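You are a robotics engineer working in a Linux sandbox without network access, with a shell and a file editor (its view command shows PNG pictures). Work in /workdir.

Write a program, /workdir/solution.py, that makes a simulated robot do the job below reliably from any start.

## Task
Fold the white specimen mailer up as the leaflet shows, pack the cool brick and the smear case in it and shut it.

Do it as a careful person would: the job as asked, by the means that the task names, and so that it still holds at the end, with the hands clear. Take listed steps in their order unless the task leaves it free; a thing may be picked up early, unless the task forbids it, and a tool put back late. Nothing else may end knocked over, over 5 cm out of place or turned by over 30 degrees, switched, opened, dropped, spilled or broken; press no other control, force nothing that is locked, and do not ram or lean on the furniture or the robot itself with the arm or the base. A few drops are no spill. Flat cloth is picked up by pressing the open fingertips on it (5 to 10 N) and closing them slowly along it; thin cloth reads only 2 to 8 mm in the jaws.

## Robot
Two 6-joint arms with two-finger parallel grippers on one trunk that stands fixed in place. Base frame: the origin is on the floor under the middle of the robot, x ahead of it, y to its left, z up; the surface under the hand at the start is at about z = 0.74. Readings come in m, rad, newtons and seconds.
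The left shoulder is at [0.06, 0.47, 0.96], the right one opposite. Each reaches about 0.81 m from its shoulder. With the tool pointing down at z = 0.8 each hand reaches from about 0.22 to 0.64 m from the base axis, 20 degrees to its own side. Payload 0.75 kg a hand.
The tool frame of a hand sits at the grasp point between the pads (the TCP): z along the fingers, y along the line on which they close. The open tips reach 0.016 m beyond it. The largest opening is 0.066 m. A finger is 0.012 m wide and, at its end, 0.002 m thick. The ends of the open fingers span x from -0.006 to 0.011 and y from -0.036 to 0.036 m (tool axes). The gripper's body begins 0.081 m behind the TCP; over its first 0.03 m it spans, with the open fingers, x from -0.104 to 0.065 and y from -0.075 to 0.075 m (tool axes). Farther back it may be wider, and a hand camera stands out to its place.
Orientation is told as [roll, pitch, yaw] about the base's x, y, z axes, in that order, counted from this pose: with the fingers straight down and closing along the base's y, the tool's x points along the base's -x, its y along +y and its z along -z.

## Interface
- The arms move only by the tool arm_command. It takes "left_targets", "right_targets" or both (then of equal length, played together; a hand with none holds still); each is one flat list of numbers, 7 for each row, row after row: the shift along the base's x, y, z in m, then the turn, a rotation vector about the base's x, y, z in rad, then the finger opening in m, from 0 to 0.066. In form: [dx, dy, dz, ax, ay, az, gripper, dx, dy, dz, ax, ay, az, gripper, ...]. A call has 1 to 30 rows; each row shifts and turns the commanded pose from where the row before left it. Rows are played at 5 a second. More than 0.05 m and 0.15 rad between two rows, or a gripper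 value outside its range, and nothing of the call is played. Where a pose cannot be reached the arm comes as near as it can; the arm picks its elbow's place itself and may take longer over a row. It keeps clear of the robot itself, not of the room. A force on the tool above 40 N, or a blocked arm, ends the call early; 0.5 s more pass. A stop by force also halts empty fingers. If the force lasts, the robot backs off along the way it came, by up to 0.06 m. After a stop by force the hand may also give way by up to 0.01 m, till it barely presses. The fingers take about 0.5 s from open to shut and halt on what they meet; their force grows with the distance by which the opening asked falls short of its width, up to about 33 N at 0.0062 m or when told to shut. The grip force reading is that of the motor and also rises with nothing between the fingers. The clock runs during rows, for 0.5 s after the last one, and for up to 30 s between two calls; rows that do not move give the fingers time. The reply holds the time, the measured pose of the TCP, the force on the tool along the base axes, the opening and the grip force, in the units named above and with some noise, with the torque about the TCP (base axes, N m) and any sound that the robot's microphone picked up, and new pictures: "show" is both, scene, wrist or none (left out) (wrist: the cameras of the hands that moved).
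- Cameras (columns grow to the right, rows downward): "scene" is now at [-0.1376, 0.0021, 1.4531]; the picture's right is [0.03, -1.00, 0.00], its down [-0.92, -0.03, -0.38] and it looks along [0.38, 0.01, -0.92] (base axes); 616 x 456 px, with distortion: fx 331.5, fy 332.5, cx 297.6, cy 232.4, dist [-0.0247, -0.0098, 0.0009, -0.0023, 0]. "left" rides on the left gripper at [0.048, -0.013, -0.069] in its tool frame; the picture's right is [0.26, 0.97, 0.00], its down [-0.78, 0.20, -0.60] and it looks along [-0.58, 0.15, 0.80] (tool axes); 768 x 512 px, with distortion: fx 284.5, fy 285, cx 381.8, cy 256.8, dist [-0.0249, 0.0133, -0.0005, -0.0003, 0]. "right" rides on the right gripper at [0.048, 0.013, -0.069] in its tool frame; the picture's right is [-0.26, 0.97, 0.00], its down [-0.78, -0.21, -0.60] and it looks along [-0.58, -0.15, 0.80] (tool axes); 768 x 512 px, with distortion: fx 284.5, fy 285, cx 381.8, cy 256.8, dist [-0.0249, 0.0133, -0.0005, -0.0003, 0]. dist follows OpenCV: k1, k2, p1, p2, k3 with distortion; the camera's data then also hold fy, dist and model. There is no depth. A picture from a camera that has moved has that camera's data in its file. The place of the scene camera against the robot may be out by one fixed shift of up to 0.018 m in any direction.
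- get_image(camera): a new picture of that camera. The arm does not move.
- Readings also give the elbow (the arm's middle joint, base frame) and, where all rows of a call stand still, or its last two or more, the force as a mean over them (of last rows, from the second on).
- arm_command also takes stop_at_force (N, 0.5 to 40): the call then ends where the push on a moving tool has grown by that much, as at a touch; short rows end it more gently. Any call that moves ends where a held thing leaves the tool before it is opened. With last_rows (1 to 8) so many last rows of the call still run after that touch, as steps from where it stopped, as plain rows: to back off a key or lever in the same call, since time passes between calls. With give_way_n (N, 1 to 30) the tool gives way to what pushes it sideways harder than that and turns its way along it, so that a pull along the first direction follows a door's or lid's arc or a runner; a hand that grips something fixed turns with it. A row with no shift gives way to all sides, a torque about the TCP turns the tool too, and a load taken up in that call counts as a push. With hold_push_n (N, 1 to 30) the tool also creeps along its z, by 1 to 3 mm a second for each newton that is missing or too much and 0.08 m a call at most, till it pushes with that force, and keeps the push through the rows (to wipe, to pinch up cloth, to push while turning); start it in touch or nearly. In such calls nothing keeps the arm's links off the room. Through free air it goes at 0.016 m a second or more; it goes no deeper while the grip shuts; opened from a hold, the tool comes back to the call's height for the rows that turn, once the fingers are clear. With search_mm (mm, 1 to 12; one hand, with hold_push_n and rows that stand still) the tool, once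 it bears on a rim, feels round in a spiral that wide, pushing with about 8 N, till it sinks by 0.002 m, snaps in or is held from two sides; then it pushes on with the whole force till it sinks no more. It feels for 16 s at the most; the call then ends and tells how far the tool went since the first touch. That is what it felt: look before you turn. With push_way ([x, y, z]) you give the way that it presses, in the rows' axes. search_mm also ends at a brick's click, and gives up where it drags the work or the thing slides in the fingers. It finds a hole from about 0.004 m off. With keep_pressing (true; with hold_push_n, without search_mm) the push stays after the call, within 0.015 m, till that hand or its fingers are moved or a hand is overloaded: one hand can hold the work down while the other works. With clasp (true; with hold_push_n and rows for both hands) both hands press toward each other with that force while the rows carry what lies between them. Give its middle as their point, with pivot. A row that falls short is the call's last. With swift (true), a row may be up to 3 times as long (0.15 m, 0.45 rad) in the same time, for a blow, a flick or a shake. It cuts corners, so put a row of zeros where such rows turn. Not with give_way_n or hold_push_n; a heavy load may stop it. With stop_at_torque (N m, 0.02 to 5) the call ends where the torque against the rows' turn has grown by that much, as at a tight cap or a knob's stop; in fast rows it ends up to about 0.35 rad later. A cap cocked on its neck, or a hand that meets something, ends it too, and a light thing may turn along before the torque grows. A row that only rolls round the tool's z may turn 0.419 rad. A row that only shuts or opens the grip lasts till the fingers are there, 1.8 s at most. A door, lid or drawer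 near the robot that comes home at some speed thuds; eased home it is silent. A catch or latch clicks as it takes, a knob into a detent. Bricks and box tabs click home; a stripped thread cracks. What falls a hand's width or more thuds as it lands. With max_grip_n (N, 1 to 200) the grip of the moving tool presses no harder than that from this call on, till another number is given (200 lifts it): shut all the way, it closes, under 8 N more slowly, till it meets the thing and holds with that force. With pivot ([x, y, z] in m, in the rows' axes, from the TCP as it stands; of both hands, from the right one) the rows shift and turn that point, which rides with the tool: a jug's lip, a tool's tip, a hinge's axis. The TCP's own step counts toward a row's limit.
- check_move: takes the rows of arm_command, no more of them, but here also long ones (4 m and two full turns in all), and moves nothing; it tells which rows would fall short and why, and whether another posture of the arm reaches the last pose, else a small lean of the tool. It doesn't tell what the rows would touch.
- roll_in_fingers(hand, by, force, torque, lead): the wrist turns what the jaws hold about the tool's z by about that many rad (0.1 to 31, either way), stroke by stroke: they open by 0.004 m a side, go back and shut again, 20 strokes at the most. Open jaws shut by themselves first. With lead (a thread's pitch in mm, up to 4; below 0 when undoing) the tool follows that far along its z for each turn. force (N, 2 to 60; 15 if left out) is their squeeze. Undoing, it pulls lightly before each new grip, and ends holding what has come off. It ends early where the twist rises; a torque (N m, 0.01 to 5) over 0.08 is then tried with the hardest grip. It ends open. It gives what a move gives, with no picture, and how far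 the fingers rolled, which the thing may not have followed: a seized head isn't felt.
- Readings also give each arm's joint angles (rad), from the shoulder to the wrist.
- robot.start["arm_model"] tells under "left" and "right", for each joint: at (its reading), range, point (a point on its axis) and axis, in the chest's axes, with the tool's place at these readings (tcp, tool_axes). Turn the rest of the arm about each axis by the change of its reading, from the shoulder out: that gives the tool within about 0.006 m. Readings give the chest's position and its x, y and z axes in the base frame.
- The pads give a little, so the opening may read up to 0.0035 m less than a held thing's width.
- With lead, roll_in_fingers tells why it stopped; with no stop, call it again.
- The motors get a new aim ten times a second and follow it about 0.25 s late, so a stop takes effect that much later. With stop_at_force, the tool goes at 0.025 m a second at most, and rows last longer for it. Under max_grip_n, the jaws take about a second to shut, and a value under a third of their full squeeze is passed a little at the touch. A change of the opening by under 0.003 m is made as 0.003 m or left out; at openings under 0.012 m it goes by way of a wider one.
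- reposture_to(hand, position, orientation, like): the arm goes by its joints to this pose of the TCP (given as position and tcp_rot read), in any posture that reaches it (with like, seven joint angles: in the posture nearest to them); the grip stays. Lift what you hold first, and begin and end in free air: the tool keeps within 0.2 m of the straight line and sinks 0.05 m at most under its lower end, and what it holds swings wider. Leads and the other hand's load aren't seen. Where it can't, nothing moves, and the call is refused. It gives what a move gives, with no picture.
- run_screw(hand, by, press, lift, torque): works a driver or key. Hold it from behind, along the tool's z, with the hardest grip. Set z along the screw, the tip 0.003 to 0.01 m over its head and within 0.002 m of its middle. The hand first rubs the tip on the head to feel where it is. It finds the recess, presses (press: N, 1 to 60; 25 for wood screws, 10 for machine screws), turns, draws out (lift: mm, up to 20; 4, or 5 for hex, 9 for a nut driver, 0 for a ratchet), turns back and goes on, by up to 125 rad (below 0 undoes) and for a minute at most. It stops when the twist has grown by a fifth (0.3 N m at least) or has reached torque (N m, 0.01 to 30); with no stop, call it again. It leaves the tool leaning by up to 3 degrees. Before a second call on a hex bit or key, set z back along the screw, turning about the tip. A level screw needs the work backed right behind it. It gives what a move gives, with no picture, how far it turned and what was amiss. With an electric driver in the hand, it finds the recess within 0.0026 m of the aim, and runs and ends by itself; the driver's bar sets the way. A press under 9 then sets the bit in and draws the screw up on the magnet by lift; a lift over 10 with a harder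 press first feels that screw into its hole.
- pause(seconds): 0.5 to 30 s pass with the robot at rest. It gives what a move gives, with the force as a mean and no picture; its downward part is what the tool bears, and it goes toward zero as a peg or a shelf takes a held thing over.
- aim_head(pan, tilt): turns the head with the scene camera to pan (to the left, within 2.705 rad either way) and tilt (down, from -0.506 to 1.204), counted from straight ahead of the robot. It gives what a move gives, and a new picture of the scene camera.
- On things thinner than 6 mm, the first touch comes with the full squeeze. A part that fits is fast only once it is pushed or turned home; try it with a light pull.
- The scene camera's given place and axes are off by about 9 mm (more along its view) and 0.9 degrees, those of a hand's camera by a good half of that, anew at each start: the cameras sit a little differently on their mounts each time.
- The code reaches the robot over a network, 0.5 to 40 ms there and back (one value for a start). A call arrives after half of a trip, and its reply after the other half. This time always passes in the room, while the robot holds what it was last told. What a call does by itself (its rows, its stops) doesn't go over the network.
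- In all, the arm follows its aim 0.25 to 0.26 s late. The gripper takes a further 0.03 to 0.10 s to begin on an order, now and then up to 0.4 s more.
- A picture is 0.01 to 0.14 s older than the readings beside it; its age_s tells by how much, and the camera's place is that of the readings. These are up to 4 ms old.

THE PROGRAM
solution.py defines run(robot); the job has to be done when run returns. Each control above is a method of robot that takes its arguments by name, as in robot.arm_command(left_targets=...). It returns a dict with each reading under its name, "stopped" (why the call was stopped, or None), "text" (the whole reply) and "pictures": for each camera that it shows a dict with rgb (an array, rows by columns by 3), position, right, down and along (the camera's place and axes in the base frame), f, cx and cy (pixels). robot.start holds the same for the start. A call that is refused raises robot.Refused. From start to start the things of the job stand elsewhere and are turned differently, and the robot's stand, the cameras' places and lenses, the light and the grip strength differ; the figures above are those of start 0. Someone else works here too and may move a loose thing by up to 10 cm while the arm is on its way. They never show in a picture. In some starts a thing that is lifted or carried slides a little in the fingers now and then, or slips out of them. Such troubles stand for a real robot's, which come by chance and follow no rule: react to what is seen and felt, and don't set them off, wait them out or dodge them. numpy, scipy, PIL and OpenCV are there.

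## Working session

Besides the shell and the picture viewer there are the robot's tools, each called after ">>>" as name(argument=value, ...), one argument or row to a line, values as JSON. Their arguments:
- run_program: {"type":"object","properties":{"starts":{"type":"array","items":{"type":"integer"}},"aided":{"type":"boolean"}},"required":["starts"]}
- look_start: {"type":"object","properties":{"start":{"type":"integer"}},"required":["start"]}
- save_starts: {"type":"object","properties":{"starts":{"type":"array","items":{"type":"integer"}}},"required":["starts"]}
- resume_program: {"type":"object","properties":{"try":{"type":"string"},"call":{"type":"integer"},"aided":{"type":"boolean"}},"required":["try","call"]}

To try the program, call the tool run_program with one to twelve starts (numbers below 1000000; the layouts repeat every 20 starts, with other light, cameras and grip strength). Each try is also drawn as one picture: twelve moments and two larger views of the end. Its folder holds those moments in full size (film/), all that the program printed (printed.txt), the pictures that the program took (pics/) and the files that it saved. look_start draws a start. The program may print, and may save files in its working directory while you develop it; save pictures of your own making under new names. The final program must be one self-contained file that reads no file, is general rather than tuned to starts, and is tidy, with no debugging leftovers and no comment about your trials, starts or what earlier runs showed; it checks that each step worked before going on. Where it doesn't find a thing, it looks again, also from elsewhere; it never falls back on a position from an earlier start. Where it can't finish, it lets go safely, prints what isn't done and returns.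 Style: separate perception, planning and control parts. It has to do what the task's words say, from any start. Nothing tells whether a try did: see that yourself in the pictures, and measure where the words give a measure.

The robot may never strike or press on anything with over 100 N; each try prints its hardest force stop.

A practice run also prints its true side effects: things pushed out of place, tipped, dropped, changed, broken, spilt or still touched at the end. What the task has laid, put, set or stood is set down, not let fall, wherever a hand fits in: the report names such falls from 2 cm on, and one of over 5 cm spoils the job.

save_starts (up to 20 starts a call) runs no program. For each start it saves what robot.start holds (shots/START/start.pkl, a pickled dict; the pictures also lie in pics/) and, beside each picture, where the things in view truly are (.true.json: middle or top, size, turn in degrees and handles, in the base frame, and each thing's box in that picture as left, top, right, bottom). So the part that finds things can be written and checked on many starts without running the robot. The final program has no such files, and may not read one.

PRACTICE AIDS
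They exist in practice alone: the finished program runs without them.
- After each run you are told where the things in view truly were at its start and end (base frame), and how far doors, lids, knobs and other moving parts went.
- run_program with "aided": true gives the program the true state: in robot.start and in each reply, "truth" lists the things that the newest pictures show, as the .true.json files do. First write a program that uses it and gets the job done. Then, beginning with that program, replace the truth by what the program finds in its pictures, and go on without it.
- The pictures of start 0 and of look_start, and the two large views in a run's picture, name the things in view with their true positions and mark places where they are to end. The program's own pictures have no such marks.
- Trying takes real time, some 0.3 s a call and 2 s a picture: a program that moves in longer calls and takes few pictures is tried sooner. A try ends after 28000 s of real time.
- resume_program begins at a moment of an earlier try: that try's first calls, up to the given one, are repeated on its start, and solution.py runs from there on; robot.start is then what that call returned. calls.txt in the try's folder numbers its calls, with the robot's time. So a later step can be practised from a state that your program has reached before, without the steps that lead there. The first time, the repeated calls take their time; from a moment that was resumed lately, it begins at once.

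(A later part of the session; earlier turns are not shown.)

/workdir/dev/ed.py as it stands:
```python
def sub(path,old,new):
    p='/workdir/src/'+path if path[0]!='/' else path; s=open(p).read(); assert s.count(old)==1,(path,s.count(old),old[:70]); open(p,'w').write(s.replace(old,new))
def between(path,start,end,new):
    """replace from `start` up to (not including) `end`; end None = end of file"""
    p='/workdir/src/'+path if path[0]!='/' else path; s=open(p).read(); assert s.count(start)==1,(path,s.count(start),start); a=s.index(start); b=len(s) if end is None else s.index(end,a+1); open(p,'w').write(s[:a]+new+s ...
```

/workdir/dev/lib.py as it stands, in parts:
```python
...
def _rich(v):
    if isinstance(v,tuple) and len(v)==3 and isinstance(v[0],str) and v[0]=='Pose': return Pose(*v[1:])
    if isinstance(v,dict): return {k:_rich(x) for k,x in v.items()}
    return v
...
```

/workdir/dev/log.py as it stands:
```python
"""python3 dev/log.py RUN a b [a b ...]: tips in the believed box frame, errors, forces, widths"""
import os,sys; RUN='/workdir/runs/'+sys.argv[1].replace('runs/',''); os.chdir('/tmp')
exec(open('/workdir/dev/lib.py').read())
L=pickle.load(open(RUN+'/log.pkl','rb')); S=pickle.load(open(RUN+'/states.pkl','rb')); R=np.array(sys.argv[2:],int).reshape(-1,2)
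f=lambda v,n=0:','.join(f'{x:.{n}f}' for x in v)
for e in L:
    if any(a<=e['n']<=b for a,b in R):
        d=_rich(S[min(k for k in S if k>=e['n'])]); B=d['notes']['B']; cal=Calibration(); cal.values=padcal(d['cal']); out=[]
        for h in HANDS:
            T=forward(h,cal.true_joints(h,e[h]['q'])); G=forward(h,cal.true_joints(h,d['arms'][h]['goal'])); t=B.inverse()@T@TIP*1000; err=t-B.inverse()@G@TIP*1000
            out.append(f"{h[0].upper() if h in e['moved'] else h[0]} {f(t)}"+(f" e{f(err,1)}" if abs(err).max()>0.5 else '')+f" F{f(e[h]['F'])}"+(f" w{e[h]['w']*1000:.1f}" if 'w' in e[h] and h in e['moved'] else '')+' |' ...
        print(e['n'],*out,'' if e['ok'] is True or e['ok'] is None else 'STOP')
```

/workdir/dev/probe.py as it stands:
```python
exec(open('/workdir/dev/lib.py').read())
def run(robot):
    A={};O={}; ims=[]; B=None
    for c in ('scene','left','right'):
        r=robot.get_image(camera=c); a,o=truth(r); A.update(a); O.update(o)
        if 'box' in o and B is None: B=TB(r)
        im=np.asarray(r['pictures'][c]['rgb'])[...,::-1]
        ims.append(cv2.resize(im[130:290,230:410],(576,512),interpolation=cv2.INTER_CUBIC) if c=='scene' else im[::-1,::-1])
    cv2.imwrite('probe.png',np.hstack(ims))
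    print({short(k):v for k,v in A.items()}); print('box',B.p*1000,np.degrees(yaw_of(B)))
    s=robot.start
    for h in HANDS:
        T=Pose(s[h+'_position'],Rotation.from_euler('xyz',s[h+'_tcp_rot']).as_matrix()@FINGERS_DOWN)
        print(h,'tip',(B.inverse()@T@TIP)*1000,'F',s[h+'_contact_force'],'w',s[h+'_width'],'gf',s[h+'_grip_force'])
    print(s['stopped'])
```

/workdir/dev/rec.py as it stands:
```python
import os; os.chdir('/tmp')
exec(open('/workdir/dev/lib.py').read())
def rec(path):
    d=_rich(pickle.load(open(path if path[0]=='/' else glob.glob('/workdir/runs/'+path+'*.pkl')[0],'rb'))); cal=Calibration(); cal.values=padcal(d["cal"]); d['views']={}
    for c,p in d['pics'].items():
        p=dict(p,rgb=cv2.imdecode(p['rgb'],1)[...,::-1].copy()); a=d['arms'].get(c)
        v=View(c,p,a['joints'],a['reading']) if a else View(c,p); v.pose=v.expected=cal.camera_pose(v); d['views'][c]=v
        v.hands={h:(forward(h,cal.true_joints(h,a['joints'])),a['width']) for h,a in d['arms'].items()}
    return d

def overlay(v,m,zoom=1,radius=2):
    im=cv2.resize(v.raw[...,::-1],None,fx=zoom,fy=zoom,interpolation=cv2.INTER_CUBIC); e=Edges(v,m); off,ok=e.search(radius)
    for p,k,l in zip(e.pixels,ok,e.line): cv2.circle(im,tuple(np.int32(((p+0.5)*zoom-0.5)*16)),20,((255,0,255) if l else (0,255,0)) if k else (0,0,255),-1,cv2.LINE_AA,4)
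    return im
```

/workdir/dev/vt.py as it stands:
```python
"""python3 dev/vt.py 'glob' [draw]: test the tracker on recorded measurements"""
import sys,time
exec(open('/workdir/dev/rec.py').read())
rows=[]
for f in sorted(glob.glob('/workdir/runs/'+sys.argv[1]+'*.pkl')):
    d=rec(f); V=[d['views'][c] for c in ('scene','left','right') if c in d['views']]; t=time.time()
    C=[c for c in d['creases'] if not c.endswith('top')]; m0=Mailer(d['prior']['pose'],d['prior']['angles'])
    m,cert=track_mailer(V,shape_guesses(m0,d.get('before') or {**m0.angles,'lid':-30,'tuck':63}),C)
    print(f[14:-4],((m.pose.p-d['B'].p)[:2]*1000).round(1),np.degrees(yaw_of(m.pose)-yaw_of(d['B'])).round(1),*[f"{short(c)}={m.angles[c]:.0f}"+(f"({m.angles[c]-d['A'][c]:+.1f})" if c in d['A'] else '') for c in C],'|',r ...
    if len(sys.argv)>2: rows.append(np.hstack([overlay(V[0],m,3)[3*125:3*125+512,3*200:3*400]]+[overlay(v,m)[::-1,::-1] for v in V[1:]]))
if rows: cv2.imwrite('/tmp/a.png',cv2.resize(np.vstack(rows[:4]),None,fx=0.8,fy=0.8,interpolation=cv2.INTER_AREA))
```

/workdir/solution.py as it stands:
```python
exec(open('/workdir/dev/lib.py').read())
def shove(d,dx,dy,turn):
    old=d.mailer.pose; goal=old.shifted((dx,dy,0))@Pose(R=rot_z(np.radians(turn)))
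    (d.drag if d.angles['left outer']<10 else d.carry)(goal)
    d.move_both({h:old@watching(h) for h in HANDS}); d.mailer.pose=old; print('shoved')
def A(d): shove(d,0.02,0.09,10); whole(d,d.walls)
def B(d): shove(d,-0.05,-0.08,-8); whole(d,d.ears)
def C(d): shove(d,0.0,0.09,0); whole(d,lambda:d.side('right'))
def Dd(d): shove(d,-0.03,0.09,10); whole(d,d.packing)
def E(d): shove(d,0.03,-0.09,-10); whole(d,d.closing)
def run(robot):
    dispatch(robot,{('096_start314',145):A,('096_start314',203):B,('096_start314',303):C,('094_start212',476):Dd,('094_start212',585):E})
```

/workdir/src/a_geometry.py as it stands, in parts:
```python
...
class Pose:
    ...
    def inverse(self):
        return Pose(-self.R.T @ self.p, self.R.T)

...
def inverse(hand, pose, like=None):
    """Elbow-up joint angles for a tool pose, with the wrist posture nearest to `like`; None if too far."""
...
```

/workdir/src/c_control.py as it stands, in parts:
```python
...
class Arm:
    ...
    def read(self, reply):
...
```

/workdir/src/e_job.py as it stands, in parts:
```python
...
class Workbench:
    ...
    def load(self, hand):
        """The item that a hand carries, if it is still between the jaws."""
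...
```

>>> resume_program(
  try="096_start314",
  call=303,
  aided=true,
)

```text
start 314: the program ran to its end; ended at 1082 s after 121 calls; force stops 0; side effects: none; picture: runs/106_start314/film.png
truly, at the start (base frame, m): white specimen mailer middle [0.302, 0.115, 0.741], turned -104.0 degrees; cool brick middle [0.361, 0.418, 0.748], turned -9.0 degrees; white specimen mailer inside top [0.306, 0.114, 0.743], turned -104.0 degrees; smear case middle [0.296, -0.358, 0.748], turned -58.0 degrees; white specimen mailer left inner wall middle [0.347, 0.302, 0.741], turned to 0.0 degrees (shut 90.0, open 0.0); white specimen mailer left wall top middle [0.339, 0.271, 0.741], turned to 0.0 degrees (shut 90.0, open 0.0); white specimen mailer right wall top middle [0.264, -0.04, 0.741], turned to 0.0 degrees (shut 90.0, open 0.0); white specimen mailer right outer wall middle [0.272, -0.009, 0.741], turned to -0.0 degrees (shut 90.0, open 0.0); white specimen mailer left back ear middle [0.412, 0.212, 0.741], turned to 0.0 degrees (shut 90.0, open 0.0); white specimen mailer right inner wall middle [0.257, -0.071, 0.741], turned to 0.0 degrees (shut 90.0, open 0.0); white specimen mailer right back ear middle [0.356, -0.021, 0.741], turned to 0.0 degrees (shut 90.0, open 0.0); white specimen mailer left outer wall middle [0.332, 0.239, 0.741], turned to -0.0 degrees (shut 90.0, open 0.0); white specimen mailer right front ear middle [0.192, 0.018, 0.741], turned to -0.0 degrees (shut 90.0, open 0.0); white specimen mailer left lid wing middle [0.493, 0.181, 0.741], turned to 0.0 degrees (shut 90.0, open 0.0); white specimen mailer right lid wing middle [0.442, -0.03, 0.741], turned to 0.0 degrees (shut 90.0, open 0.0); white specimen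 mailer back wall middle [0.385, 0.095, 0.741], turned to -0.0 degrees (shut 90.0, open 0.0)
truly, at the end (base frame, m): white specimen mailer middle [0.412, 0.012, 0.741], turned -90.0 degrees; cool brick middle [0.361, 0.418, 0.748], turned -9.0 degrees; white specimen mailer inside top [0.416, 0.012, 0.743], turned -90.0 degrees; smear case middle [0.296, -0.358, 0.748], turned -58.0 degrees; white specimen mailer left inner wall middle [0.413, 0.204, 0.742], turned to 0.3 degrees (shut 90.0, open 0.0); white specimen mailer left wall top middle [0.413, 0.172, 0.742], turned to -0.3 degrees (shut 90.0, open 0.0); white specimen mailer left lid wing middle [0.502, 0.12, 0.846], turned to -0.0 degrees (shut 90.0, open 0.0); white specimen mailer left front ear middle [0.38, 0.107, 0.77], turned to 90.4 degrees (shut 90.0, open 0.0); white specimen mailer left outer wall middle [0.413, 0.14, 0.742], turned to 0.6 degrees (shut 90.0, open 0.0); white specimen mailer right wall top middle [0.412, -0.083, 0.799], turned to 93.1 degrees (shut 90.0, open 0.0); white specimen mailer right lid wing middle [0.5, -0.097, 0.847], turned to 1.3 degrees (shut 90.0, open 0.0); white specimen mailer left back ear middle [0.445, 0.107, 0.77], turned to 90.2 degrees (shut 90.0, open 0.0); white specimen mailer right front ear middle [0.379, -0.083, 0.77], turned to 89.5 degrees (shut 90.0, open 0.0); white specimen mailer right outer wall middle [0.412, -0.087, 0.771], turned to 89.5 degrees (shut 90.0, open 0.0); white specimen mailer right inner wall middle [0.412, -0.079, 0.771], turned to 86.2 degrees (shut 90.0, open 0.0); white specimen mailer right back ear middle [0.444, -0.083, 0.77], turned to 89.5 degrees (shut 90.0, open 0.0)
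truly, parts that move: white specimen mailer left inner wall turns from 90 (shut) to 0 (open) degrees: 0 at the start, 0 to 0.5 on the way, 0.3 at the end; white specimen mailer left wall top turns from 90 (shut) to 0 (open) degrees: 0 at the start, -0.4 to 0.3 on the way, -0.3 at the end; white specimen mailer right wall top turns from 90 (shut) to 0 (open) degrees: 0 at the start, 0 to 100.1 on the way, 93.1 at the end; white specimen mailer right outer wall turns from 90 (shut) to 0 (open) degrees: -0 at the start, -0 to 90.4 on the way, 89.5 at the end; white specimen mailer left back ear turns from 90 (shut) to 0 (open) degrees: 0 at the start, 0 to 90.4 on the way, 90.2 at the end; white specimen mailer right inner wall turns from 90 (shut) to 0 (open) degrees: 0 at the start, -0.2 to 109.4 on the way, 86.2 at the end; white specimen mailer right back ear turns from 90 (shut) to 0 (open) degrees: 0 at the start, 0 to 90.5 on the way, 89.5 at the end; white specimen mailer left outer wall turns from 90 (shut) to 0 (open) degrees: -0 at the start, -0.1 to 0.8 on the way, 0.6 at the end
resumed ('096_start314', 303)
 z -0.0 7.8,shoved

@315 make right wall:Setback while trying to make the right wall: the mailer was moved
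 #323 407 107 -0° front=76 back=84 lid=-31 RO=21 RI=14 c0.84; #328 408 107 -0° front=76 back=84 lid=-31 RO=21 RI=14 c0.80;
@328 make right wall AGAIN: z -0.6 -0.2, #340 410 6 -1° c0.77; z 0.2, #358 411 6 -1° front=76 back=81 lid=-33 RO=48 RI=15 c0.77;
@358 make right wall AGAIN: z -0.3, #378 411 5 -1° front=88 back=89 lid=-30; z 0.0, squared 90/100/24 F17, half 90/99/58 F4, gripped 90/71/109 F-1, <402 click, click> #409 414 13 0° front=87 back=88 lid=-31 RO=90 RI=99;
@409 make right wall AGAIN: z -3.3, #422 414 12 0° front=88 back=89 lid=-31 RO=90 RI=99;
DONE
```

>>> resume_program(
  try="094_start212",
  call=476,
  aided=true,
)

```text
start 212: the program ran to its end; ended at 1193 s after 34 calls; force stops 0; side effects: none; picture: runs/107_start212/film.png
truly, at the start (base frame, m): white specimen mailer middle [0.336, 0.004, 0.741], turned -88.0 degrees; cool brick middle [0.305, 0.377, 0.748], turned -115.0 degrees; white specimen mailer inside top [0.34, 0.004, 0.743], turned -88.0 degrees; smear case middle [0.434, -0.285, 0.748], turned 118.0 degrees; white specimen mailer left inner wall middle [0.328, 0.196, 0.741], turned to 0.0 degrees (shut 90.0, open 0.0); white specimen mailer left wall top middle [0.329, 0.164, 0.741], turned to 0.0 degrees (shut 90.0, open 0.0); white specimen mailer left outer wall middle [0.331, 0.131, 0.741], turned to -0.0 degrees (shut 90.0, open 0.0); white specimen mailer left back ear middle [0.415, 0.127, 0.741], turned to 0.0 degrees (shut 90.0, open 0.0); white specimen mailer left front ear middle [0.247, 0.12, 0.741], turned to -0.0 degrees (shut 90.0, open 0.0); white specimen mailer left lid wing middle [0.502, 0.119, 0.741], turned to 0.0 degrees (shut 90.0, open 0.0); white specimen mailer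 right front ear middle [0.257, -0.119, 0.741], turned to -0.0 degrees (shut 90.0, open 0.0); white specimen mailer right outer wall middle [0.341, -0.123, 0.741], turned to -0.0 degrees (shut 90.0, open 0.0); white specimen mailer back wall middle [0.421, 0.008, 0.741], turned to -0.0 degrees (shut 90.0, open 0.0); white specimen mailer front wall middle [0.251, 0.001, 0.741], turned to 0.0 degrees (shut 90.0, open 0.0); white specimen mailer right wall top middle [0.342, -0.156, 0.741], turned to 0.0 degrees (shut 90.0, open 0.0); white specimen mailer right inner wall middle [0.344, -0.187, 0.741], turned to 0.0 degrees (shut 90.0, open 0.0)
truly, at the end (base frame, m): white specimen mailer middle [0.373, 0.085, 0.741], turned -82.0 degrees; cool brick middle [0.371, 0.077, 0.751], turned -83.0 degrees; white specimen mailer inside top [0.377, 0.085, 0.743], turned -82.0 degrees; smear case middle [0.371, 0.088, 0.768], turned -83.0 degrees; white specimen mailer left lid wing middle [0.445, 0.204, 0.846], turned to -0.0 degrees (shut 90.0, open 0.0); white specimen mailer left wall top middle [0.36, 0.179, 0.799], turned to 93.5 degrees (shut 90.0, open 0.0); white specimen mailer left outer wall middle [0.36, 0.182, 0.771], turned to 89.5 degrees (shut 90.0, open 0.0); white specimen mailer left front ear middle [0.329, 0.175, 0.769], turned to 89.5 degrees (shut 90.0, open 0.0); white specimen mailer left inner wall middle [0.361, 0.175, 0.771], turned to 85.8 degrees (shut 90.0, open 0.0); white specimen mailer tuck flap middle [0.502, 0.102, 0.913], turned to -0.1 degrees (shut 90.0, open 0.0); white specimen mailer lid middle [0.459, 0.096, 0.846], turned to -32.1 degrees (shut 90.0, open 0.0); white specimen mailer front wall middle [0.317, 0.077, 0.77],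 turned to 89.5 degrees (shut 90.0, open 0.0); white specimen mailer back wall middle [0.429, 0.092, 0.771], turned to 89.4 degrees (shut 90.0, open 0.0); white specimen mailer right wall top middle [0.386, -0.01, 0.799], turned to 91.5 degrees (shut 90.0, open 0.0)
truly, parts that move: white specimen mailer left inner wall turns from 90 (shut) to 0 (open) degrees: 0 at the start, 0 to 106.7 on the way, 85.8 at the end; white specimen mailer left wall top turns from 90 (shut) to 0 (open) degrees: 0 at the start, -0.4 to 99.7 on the way, 93.5 at the end; white specimen mailer left outer wall turns from 90 (shut) to 0 (open) degrees: -0 at the start, -1.7 to 90.5 on the way, 89.5 at the end; white specimen mailer left back ear turns from 90 (shut) to 0 (open) degrees: 0 at the start, -55.7 to 154.2 on the way, 89.5 at the end; white specimen mailer left front ear turns from 90 (shut) to 0 (open) degrees: -0 at the start, -27.8 to 152.6 on the way, 89.5 at the end; white specimen mailer left lid wing turns from 90 (shut) to 0 (open) degrees: 0 at the start, 0 to 0 on the way, -0 at the end; white specimen mailer right front ear turns from 90 (shut) to 0 (open) degrees: -0 at the start, -27.8 to 153.1 on the way, 89.5 at the end; white specimen mailer right outer wall turns from 90 (shut) to 0 (open) degrees: -0 at the start, -0 to 90.5 on the way, 89.5 at the end
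resumed ('094_start212', 476)
shoved

@485 pack smear case: #487 1mm 0°; #493 375 85 7° c0.84; z 12.3, #503 11mm 2°; #508 375 84 8° front=90 back=90 lid=-33;
DONE
```

>>> resume_program(
  try="094_start212",
  call=585,
  aided=true,
)

```text
start 212: the program ran to its end; ended at 1563 s after 95 calls; force stops 0; side effects: none; picture: runs/108_start212/film.png
truly, at the start (base frame, m): white specimen mailer middle [0.336, 0.004, 0.741], turned -88.0 degrees; cool brick middle [0.305, 0.377, 0.748], turned -115.0 degrees; white specimen mailer inside top [0.34, 0.004, 0.743], turned -88.0 degrees; smear case middle [0.434, -0.285, 0.748], turned 118.0 degrees; white specimen mailer left inner wall middle [0.328, 0.196, 0.741], turned to 0.0 degrees (shut 90.0, open 0.0); white specimen mailer left wall top middle [0.329, 0.164, 0.741], turned to 0.0 degrees (shut 90.0, open 0.0); white specimen mailer left outer wall middle [0.331, 0.131, 0.741], turned to -0.0 degrees (shut 90.0, open 0.0); white specimen mailer left back ear middle [0.415, 0.127, 0.741], turned to 0.0 degrees (shut 90.0, open 0.0); white specimen mailer left front ear middle [0.247, 0.12, 0.741], turned to -0.0 degrees (shut 90.0, open 0.0); white specimen mailer left lid wing middle [0.502, 0.119, 0.741], turned to 0.0 degrees (shut 90.0, open 0.0); white specimen mailer right front ear middle [0.257, -0.119, 0.741], turned to -0.0 degrees (shut 90.0, open 0.0); white specimen mailer right outer wall middle [0.341, -0.123, 0.741], turned to -0.0 degrees (shut 90.0, open 0.0); white specimen mailer back wall middle [0.421, 0.008, 0.741], turned to -0.0 degrees (shut 90.0, open 0.0); white specimen mailer front wall middle [0.251, 0.001, 0.741], turned to 0.0 degrees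 (shut 90.0, open 0.0); white specimen mailer right wall top middle [0.342, -0.156, 0.741], turned to 0.0 degrees (shut 90.0, open 0.0); white specimen mailer right inner wall middle [0.344, -0.187, 0.741], turned to 0.0 degrees (shut 90.0, open 0.0)
truly, at the end (base frame, m): white specimen mailer middle [0.394, -0.003, 0.741], turned -92.0 degrees; white specimen mailer right wall top middle [0.391, -0.098, 0.8], turned to 88.9 degrees (shut 90.0, open 0.0); white specimen mailer left wall top middle [0.397, 0.093, 0.799], turned to 91.8 degrees (shut 90.0, open 0.0); white specimen mailer right outer wall middle [0.391, -0.101, 0.771], turned to 89.5 degrees (shut 90.0, open 0.0); white specimen mailer right lid wing middle [0.39, -0.089, 0.784], turned to 92.2 degrees (shut 90.0, open 0.0); white specimen mailer left front ear middle [0.365, 0.094, 0.769], turned to 89.5 degrees (shut 90.0, open 0.0); white specimen mailer right inner wall middle [0.391, -0.094, 0.771], turned to 90.4 degrees (shut 90.0, open 0.0); white specimen mailer left outer wall middle [0.397, 0.096, 0.771], turned to 89.5 degrees (shut 90.0, open 0.0); white specimen mailer left lid wing middle [0.396, 0.083, 0.784], turned to 93.0 degrees (shut 90.0, open 0.0); white specimen mailer left inner wall middle [0.397, 0.089, 0.771], turned to 87.5 degrees (shut 90.0, open 0.0)
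truly, parts that move: white specimen mailer left inner wall turns from 90 (shut) to 0 (open) degrees: 0 at the start, 0 to 87.6 on the way, 87.5 at the end; white specimen mailer left wall top turns from 90 (shut) to 0 (open) degrees: 0 at the start, 0 to 93.8 on the way, 91.8 at the end; white specimen mailer left outer wall turns from 90 (shut) to 0 (open) degrees: -0 at the start, -0 to 90.1 on the way, 89.5 at the end; white specimen mailer left back ear turns from 90 (shut) to 0 (open) degrees: 0 at the start, 0 to 89.6 on the way, 89.5 at the end; white specimen mailer left front ear turns from 90 (shut) to 0 (open) degrees: -0 at the start, -0 to 89.6 on the way, 89.5 at the end; white specimen mailer left lid wing turns from 90 (shut) to 0 (open) degrees: 0 at the start, 0 to 158.6 on the way, 93 at the end; white specimen mailer right front ear turns from 90 (shut) to 0 (open) degrees: -0 at the start, -0 to 90 on the way, 89.5 at the end; white specimen mailer right outer wall turns from 90 (shut) to 0 (open) degrees: -0 at the start, -0 to 90.4 on the way, 89.5 at the end
resumed ('094_start212', 585)
shoved

@594 shut lid:Setback while trying to shut the lid: the mailer was moved
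 #602 422 -92 -12° front=89 back=92 lid=-38 tuck=62 c0.84;
@602 shut lid AGAIN: #615 395 -3 -2° c0.83; z -0.8, #643 395 -3 -2° front=88 back=90 lid=84 tuck=87(true 94) c0.83;
@643 shut lid AGAIN: z -1.1, #661 396 -3 -2° front=88 back=90 lid=84 tuck=86(true 94) c0.84;
@661 shut lid AGAIN: z -0.8, #678 396 -3 -2° front=90 back=90 lid=84 tuck=102(true 94);
DONE
```

```bash
cd /workdir && ls runs/108_start212/pics | grep scene.png | tr '\n' ' '; ls runs/108_start212; grep -E "pack|shut" runs/094_start212/printed.txt; python3 dev/vt.py '108_start212/m_6' draw
```

```text
647_scene.png 656_scene.png 660_scene.png 664_scene.png 673_scene.png 677_scene.png 701_scene.png 705_scene.png 719_scene.png 723_scene.png 736_scene.png calls.txt
film
film.png
log.pkl
m_602.pkl
m_615.pkl
m_643.pkl
m_661.pkl
m_678.pkl
pics
printed.txt
solution.py
states.pkl
@456 pack cool brick: #458 3mm 2°; #464 404 -4 -1°; z 0.9, #472 2mm 1°; #476 404 -3 -1° front=89 back=90 lid=-33;
@476 pack smear case: #478 2mm 4°; #484 404 -3 -1°; z 0.0, #492 2mm 4°; #496 404 -3 -1° front=89 back=90 lid=-33;
@585 shut lid: z -1.0, #614 395 -3 -2° front=88 back=92 lid=91 tuck=86;
108_start212/m_602 [ 1.3 -1.2] 0.1 front=89(-0.5) back=90 lid=-33 tuck=64(+1.0) | 0.86 0.83 0.92 0.85 3.8s
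108_start212/m_615 [ 1.9 -1. ] 0.1 | 0.83 0.8 0.87 0.83 0.8s
108_start212/m_643 [ 1.8 -0.8] 0.1 front=90(-0.0) back=90(+1.1) lid=84(-0.8) tuck=111(+16.9) | 0.87 0.78 0.91 0.9 3.7s
108_start212/m_661 [ 2.1 -0.8] 0.0 front=88(-1.8) back=90(+0.9) lid=84(-0.8) tuck=87(-7.4) | 0.84 0.73 0.89 0.88 11.2s
108_start212/m_678 [ 1.9 -0.6] -0.1 front=90(-0.0) back=90(+1.1) lid=84(-0.8) tuck=104(+10.0) | 0.86 0.79 0.9 0.9 3.8s
```

View /tmp/a.png

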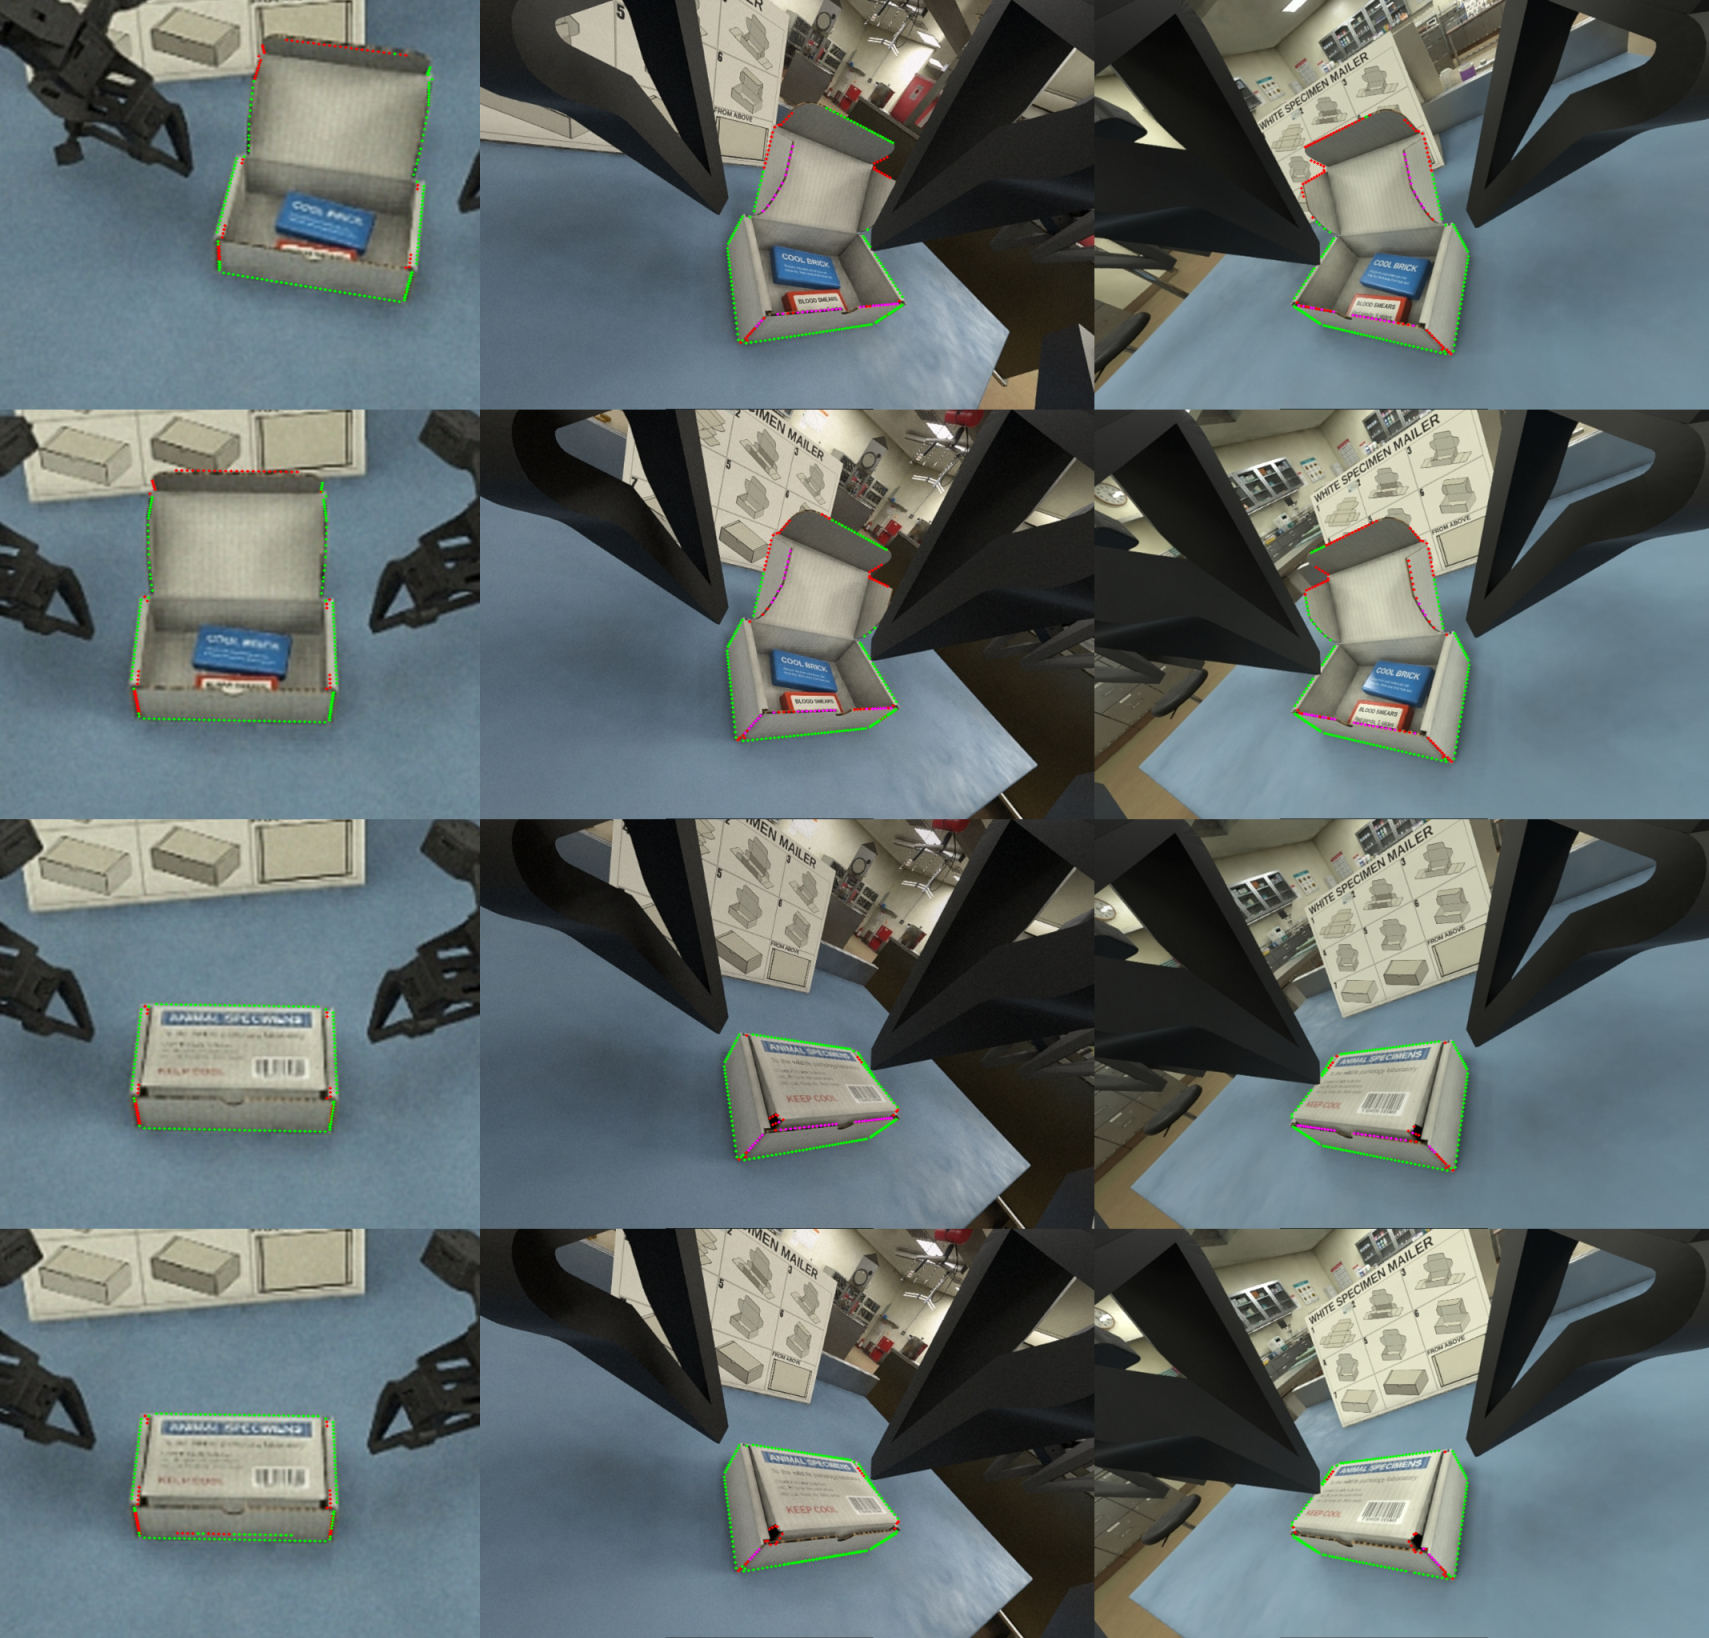

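```bash
cd /workdir && cat > /tmp/t4.py <<'E'
exec(open('/workdir/dev/rec.py').read())
import sys
for run in sorted(glob.glob('/workdir/runs/'+sys.argv[1])):
    print(run[14:],end=' ')
    for f in sorted(glob.glob(run+'/m_*.pkl')):
        d=_rich(pickle.load(open(f,'rb')))
        if d['B'] is None or d['prior']['angles']['left outer']<80: continue
        o=[(d['B'].inverse()@np.array(d['O'][n]['centre'])*1000).round().astype(int) for n in ('cool brick','smear case') if n in d['O']]
        if o and all(abs(x[1])<90 for x in o): print(f[-7:-4],*[tuple(map(int,x)) for x in o],end=' | ')
    print()
E
python3 /tmp/t4.py '094_*'; python3 /tmp/t4.py '10[78]_*'; python3 dev/log.py 108_start212 585 603 | cut -c1-200
```

```text
094_start201 537 (0, -2, 11) (-2, -3, 28) | 558 (0, -2, 11) (-1, -3, 28) | 570 (0, -3, 11) (-1, -4, 28) | 597 (0, -3, 11) (-1, -4, 28) | 624 (0, -3, 11) (-1, -4, 28) | 652 (0, -4, 11) (-1, -5, 28) | 
094_start207 529 (2, -4, 11) (3, 1, 28) | 541 (1, -4, 11) (3, 0, 28) | 557 (2, -5, 11) (3, 0, 28) | 573 (3, -4, 11) (3, 1, 28) | 595 (2, -4, 11) (3, 1, 28) | 622 (2, -4, 11) (3, 1, 28) | 649 (2, -4, 11) (2, 0, 28) | 672 (2, -4, 11) (3, 0, 28) | 
094_start208 536 (0, 0, 11) (3, 7, 28) | 548 (-1, 0, 11) (3, 6, 28) | 570 (-1, 1, 11) (2, 7, 28) | 599 (-1, 1, 11) (2, 8, 28) | 626 (-1, 1, 11) (2, 7, 28) | 655 (-1, 0, 11) (2, 6, 28) | 
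094_start210 514 (0, -3, 11) (-1, 2, 28) | 526 (0, -4, 11) (0, 1, 28) | 548 (0, -3, 11) (-1, 2, 28) | 575 (1, -2, 11) (0, 3, 28) | 602 (0, -2, 11) (-1, 3, 28) | 629 (0, -2, 11) (0, 3, 28) | 
094_start212 496 (-1, -4, 11) (-3, 0, 28) | 508 (-1, -5, 11) (-3, -2, 28) | 530 (-1, -5, 11) (-3, -1, 28) | 557 (-1, -4, 11) (-2, -1, 28) | 585 (0, -4, 11) (-3, -1, 28) | 614 (0, -4, 11) (-3, -1, 28) | 
094_start213 535 (1, -3, 11) (2, 5, 28) | 556 (0, -2, 11) (2, 6, 28) | 568 (1, -2, 11) (1, 5, 28) | 595 (0, -2, 11) (1, 5, 28) | 622 (0, -2, 11) (1, 4, 28) | 647 (0, -2, 11) (2, 5, 28) | 
094_start215 525 (1, -2, 11) (0, 1, 28) | 537 (0, -3, 11) (0, 0, 28) | 558 (1, -2, 11) (0, 1, 28) | 585 (0, -1, 11) (-1, 2, 28) | 612 (0, -2, 11) (-1, 1, 28) | 635 (0, -2, 11) (0, 1, 28) | 
094_start216 488 (0, 1, 11) (1, 4, 28) | 500 (1, 1, 11) (1, 4, 28) | 522 (0, 2, 11) (1, 5, 28) | 549 (0, 2, 11) (1, 6, 28) | 576 (0, 1, 11) (1, 4, 28) | 604 (-1, 1, 11) (0, 4, 28) | 
107_start212 508 (-3, -7, 11) (-2, 4, 28) | 
108_start212 602 (21, -4, 11) (-35, 0, 11) | 615 (22, -6, 11) (-32, -2, 11) | 643 (22, -7, 11) (-33, -2, 11) | 
586 l -63,140,169 e1.8,0.6,-5.2 F3,-4,0 | R -52,-102,67 F-1,-3,1 w33.7 | 
588 l -63,140,169 e1.8,0.6,-5.2 F3,-3,-0 | R -23,-97,28 F-2,-4,2 w33.7 | 
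589 l -63,140,169 e1.8,0.6,-5.2 F4,-3,-0 | R -22,-96,28 e1.2,0.5,0.0 F-2,-4,2 w8.5 | 
590 l -135,209,169 e1.5,0.9,-5.2 F4,-3,-1 | R -23,-95,31 e-0.6,0.2,-0.9 F2,4,-3 w8.5 | 
591 l -135,209,169 e1.5,0.9,-5.2 F4,-3,-0 | R -23,-95,30 e-0.3,-0.6,-0.9 F-1,-0,1 w8.5 | 
592 l -135,209,169 e1.5,0.9,-5.2 F4,-3,-1 | R -23,-95,30 e-0.2,-0.1,-0.7 F0,-0,1 w29.6 | 
593 l -135,209,169 e1.5,0.9,-5.2 F3,-3,1 | R -49,-94,80 F3,3,-2 w29.6 | 
594 l -63,141,169 e1.7,0.7,-5.2 F4,-3,-0 | R -65,-142,174 F2,3,-1 w65.6 | 
595 l -63,141,169 e1.7,0.7,-5.2 F4,-3,-0 | R -6,-93,85 F-2,-1,2 w0.0 | 
597 l -127,214,169 F4,-3,-0 | R -24,-72,115 F2,2,-4 w0.0 | 
598 l -127,214,169 F4,-2,-2 | R -65,-140,175 F4,2,-1 w66.0 | 
599 L -63,142,172 F-4,3,-0 w66.0 | r -65,-140,175 F3,1,-1 | 
603 l -66,138,171 e0.3,-0.6,-0.4 F-4,3,-1 | R -50,-95,82 F-2,-4,1 w34.0 | 
```

View /workdir/runs/108_start212/film.png

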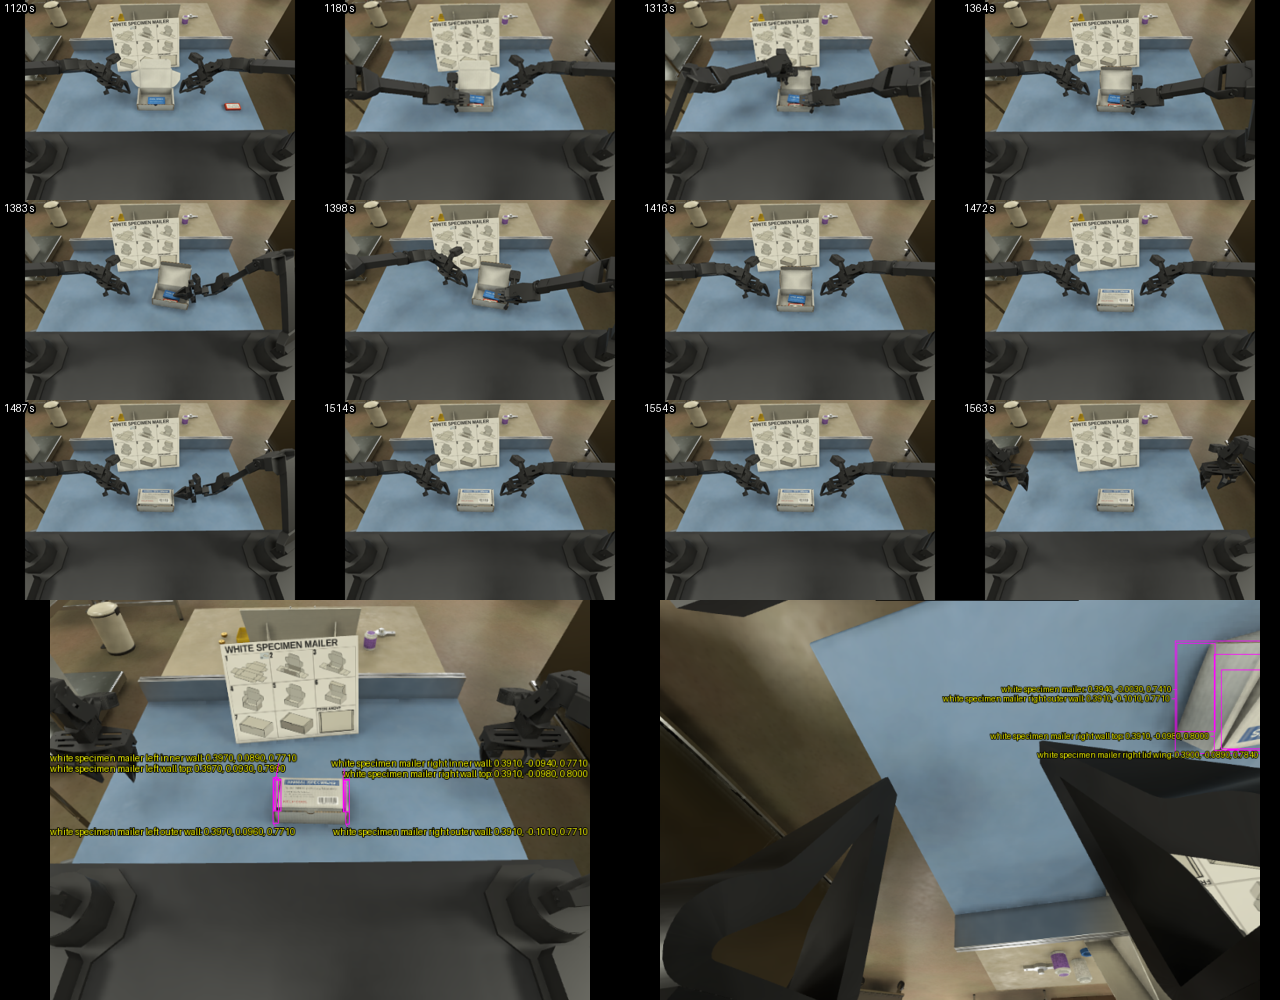

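```bash
cd /workdir && ls runs/108_start212/film; awk '$1>=474 && $1<=510 {printf "%s:%s ",$1,$2}' runs/094_start212/calls.txt; echo;  awk '$1>=474 && $1<=510 {printf "%s:%s ",$1,$2}' runs/108_start212/calls.txt; python3 - <<'E'
import cv2,glob,numpy as np
fs=sorted(glob.glob('/workdir/runs/108_start212/film/*'))[:4]+['/workdir/runs/108_start212/pics/647_scene.png']
ims=[]
for f in fs:
    im=cv2.imread(f); h,w=im.shape[:2]; ims.append(cv2.resize(im[int(.25*h):int(.62*h),int(.36*w):int(.63*w)],(400,400),interpolation=cv2.INTER_CUBIC))
cv2.imwrite('/tmp/a.png',np.hstack(ims))
E
```

```text
00_1120s.png
01_1180s.png
02_1313s.png
03_1364s.png
04_1383s.png
05_1398s.png
06_1416s.png
07_1472s.png
08_1487s.png
09_1514s.png
10_1554s.png
11_1563s.png
474:1120.4 475:1120.4 476:1120.5 477:1128.4 478:1128.4 479:1130.5 480:1132.5 481:1134.4 482:1136.5 483:1136.5 484:1136.5 485:1143.0 486:1143.0 487:1145.6 488:1146.7 489:1148.0 490:1150.4 491:1152.5 492:1152.5 493:1155.8 494:1155.8 495:1155.8 496:1155.8 497:1162.6 498:1162.6 499:1164.8 500:1166.1 501:1167.5 502:1168.2 503:1170.3 504:1171.8 505:1175.6 506:1175.6 507:1175.6 508:1175.6 509:1179.8 510:1179.8 
474:1120.4 475:1120.4 476:1120.5 477:1128.4 478:1128.4 479:1130.5 480:1132.5 481:1134.4 482:1136.5 483:1136.5 484:1136.5 485:1143.0 486:1143.0 487:1145.6 488:1146.7 489:1148.0 490:1150.4 491:1152.5 492:1152.5 493:1155.9 494:1155.9 495:1155.9 496:1155.9 497:1162.7 498:1162.7 499:1164.9 500:1166.2 501:1167.5 502:1168.3 503:1170.4 504:1171.9 505:1175.7 506:1175.7 507:1175.7 508:1175.7 509:1179.9 510:1179.9 
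```

View /tmp/a.png

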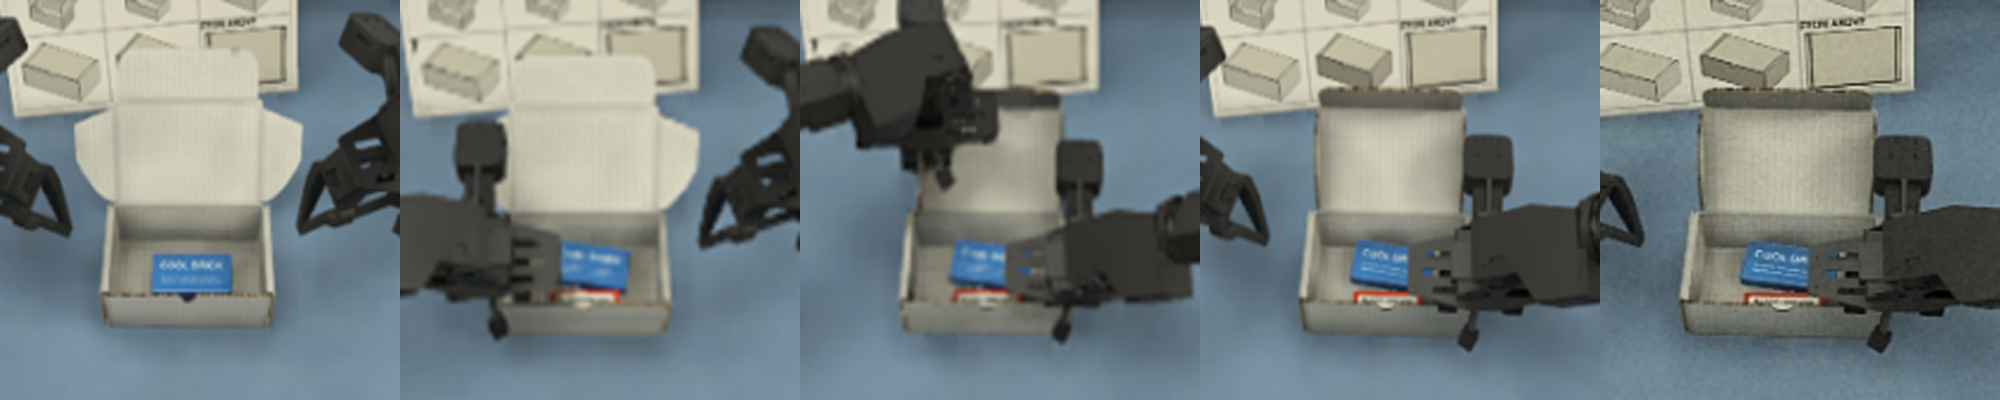

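```bash
cd /workdir && python3 - <<'E'
exec(open('/workdir/dev/ed.py').read())
sub('/workdir/dev/probe.py',"    s=robot.start\n","    s=robot.start\n    for n in ('cool brick','smear case'):\n        if n in O: print(n,(B.inverse()@np.array(O[n]['centre'])*1000).round(),O[n].get('yaw'),O[n].get('tilt'))\n")
E
cp dev/probe.py solution.py; python3 dev/log.py 094_start212 477 496 | cut -c1-200
```

```text
477 l -64,140,173 F3,-3,-1 | R -37,-409,87 F-0,1,2 w66.0 | 
479 l -64,140,173 F4,-4,-1 | R -35,-434,31 F1,0,2 w66.0 | 
480 l -64,140,173 F3,-3,-1 | R -36,-435,5 e-1.3,-0.9,-1.1 F-1,-0,2 w66.0 | 
481 l -64,140,173 F4,-3,-1 | R -35,-434,5 e-0.3,-0.6,-1.4 F0,-0,1 w39.8 | 
482 l -64,140,173 F3,-4,-2 | R -35,-433,89 F-0,-0,-3 w39.8 | 
485 l -64,140,173 F4,-4,-1 | R -10,-2,110 F0,1,2 w39.8 | 
487 l -64,140,173 F3,-4,-1 | R -1,-2,43 F-3,-4,0 w39.8 | 
488 l -64,140,173 F4,-2,-1 | R -2,-2,29 F0,-0,2 w39.8 | 
489 l -64,140,173 F4,-2,-1 | R -3,-2,25 e-1.1,-0.1,0.0 F-1,-1,5 w39.8 | 
490 l -64,140,173 F3,-3,-1 | R -3,-3,25 e-1.0,-0.5,-0.1 F-2,-2,0 w46.6 | 
491 l -64,140,173 F3,-3,-1 | R -9,-1,107 F1,2,-3 w46.6 | 
493 l -64,140,173 F3,-3,-1 | R -65,-141,174 F3,3,-1 w65.6 | 
```

>>> resume_program(
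  try="094_start212",
  call=487,
  aided=true,
)

```text
start 212: the program ran to its end; ended at 1146 s after 3 calls; force stops 0; side effects: post slides is still touched; picture: runs/109_start212/film.png
truly, at the start (base frame, m): white specimen mailer middle [0.336, 0.004, 0.741], turned -88.0 degrees; cool brick middle [0.305, 0.377, 0.748], turned -115.0 degrees; white specimen mailer inside top [0.34, 0.004, 0.743], turned -88.0 degrees; smear case middle [0.434, -0.285, 0.748], turned 118.0 degrees; white specimen mailer left inner wall middle [0.328, 0.196, 0.741], turned to 0.0 degrees (shut 90.0, open 0.0); white specimen mailer left wall top middle [0.329, 0.164, 0.741], turned to 0.0 degrees (shut 90.0, open 0.0); white specimen mailer left outer wall middle [0.331, 0.131, 0.741], turned to -0.0 degrees (shut 90.0, open 0.0); white specimen mailer left back ear middle [0.415, 0.127, 0.741], turned to 0.0 degrees (shut 90.0, open 0.0); white specimen mailer left front ear middle [0.247, 0.12, 0.741], turned to -0.0 degrees (shut 90.0, open 0.0); white specimen mailer left lid wing middle [0.502, 0.119, 0.741], turned to 0.0 degrees (shut 90.0, open 0.0); white specimen mailer right front ear middle [0.257, -0.119, 0.741], turned to -0.0 degrees (shut 90.0, open 0.0); white specimen mailer right outer wall middle [0.341, -0.123, 0.741], turned to -0.0 degrees (shut 90.0, open 0.0); white specimen mailer back wall middle [0.421, 0.008, 0.741], turned to -0.0 degrees (shut 90.0, open 0.0); white specimen mailer front wall middle [0.251, 0.001, 0.741], turned to 0.0 degrees (shut 90.0, open 0.0); white specimen mailer right wall top middle [0.342, -0.156, 0.741], turned to 0.0 degrees (shut 90.0, open 0.0); white specimen mailer right inner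 wall middle [0.344, -0.187, 0.741], turned to 0.0 degrees (shut 90.0, open 0.0)
truly, at the end (base frame, m): white specimen mailer middle [0.403, -0.003, 0.741], turned -91.0 degrees; cool brick middle [0.402, -0.007, 0.751], turned -91.0 degrees; white specimen mailer inside top [0.407, -0.003, 0.743], turned -91.0 degrees; smear case middle [0.402, -0.003, 0.786], turned -94.0 degrees; white specimen mailer front wall middle [0.346, -0.002, 0.77], turned to 89.4 degrees (shut 90.0, open 0.0); white specimen mailer back wall middle [0.459, -0.003, 0.771], turned to 89.3 degrees (shut 90.0, open 0.0); white specimen mailer right wall top middle [0.401, -0.098, 0.799], turned to 92.5 degrees (shut 90.0, open 0.0); white specimen mailer right inner wall middle [0.401, -0.094, 0.771], turned to 86.8 degrees (shut 90.0, open 0.0); white specimen mailer left wall top middle [0.404, 0.093, 0.799], turned to 93.5 degrees (shut 90.0, open 0.0); white specimen mailer left inner wall middle [0.404, 0.089, 0.771], turned to 85.8 degrees (shut 90.0, open 0.0); white specimen mailer lid middle [0.489, -0.004, 0.846], turned to -31.9 degrees (shut 90.0, open 0.0); white specimen mailer right outer wall middle [0.401, -0.101, 0.771], turned to 89.5 degrees (shut 90.0, open 0.0); white specimen mailer right back ear middle [0.433, -0.098, 0.769], turned to 89.5 degrees (shut 90.0, open 0.0); white specimen mailer left outer wall middle [0.404, 0.096, 0.771], turned to 89.5 degrees (shut 90.0, open 0.0); white specimen mailer left front ear middle [0.372, 0.093, 0.769], turned to 89.5 degrees (shut 90.0, open 0.0); white specimen mailer left back ear middle [0.436, 0.092, 0.769], turned to 89.5 degrees (shut 90.0, open 0.0)
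truly, parts that move: white specimen mailer left inner wall turns from 90 (shut) to 0 (open) degrees: 0 at the start, 0 to 85.8 on the way, 85.8 at the end; white specimen mailer left wall top turns from 90 (shut) to 0 (open) degrees: 0 at the start, 0 to 93.5 on the way, 93.5 at the end; white specimen mailer left outer wall turns from 90 (shut) to 0 (open) degrees: -0 at the start, -0 to 89.5 on the way, 89.5 at the end; white specimen mailer left back ear turns from 90 (shut) to 0 (open) degrees: 0 at the start, 0 to 89.5 on the way, 89.5 at the end; white specimen mailer left front ear turns from 90 (shut) to 0 (open) degrees: -0 at the start, -0 to 89.5 on the way, 89.5 at the end; white specimen mailer left lid wing turns from 90 (shut) to 0 (open) degrees: 0 at the start, 0 to 0 on the way, -0 at the end; white specimen mailer right front ear turns from 90 (shut) to 0 (open) degrees: -0 at the start, -0 to 89.5 on the way, 89.5 at the end; white specimen mailer right outer wall turns from 90 (shut) to 0 (open) degrees: -0 at the start, -0 to 89.5 on the way, 89.5 at the end
{'front': 89.4, 'back': 89.3, 'RT': 92.5, 'RI': 86.8, 'LT': 93.5, 'LI': 85.8, 'lid': -31.9, 'RO': 89.5, 'RFE': 89.5, 'RBE': 89.5, 'LO': 89.5, 'LFE': 89.5, 'LBE': 89.5}
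box [402.6  -2.6 740. ] -0.8085685765796311
cool brick [-1. -4. 11.] -91.0 0
smear case [-1. -0. 46.] -94.0 0
left tip [-64.05 139.24 171.36] F [3.0, -3.2, -1.5] w 0.066 gf 0.1
right tip [ 0.28 -2.52 43.07] F [-3.6, -3.6, 1.6] w 0.0398 gf 13.4
None
```

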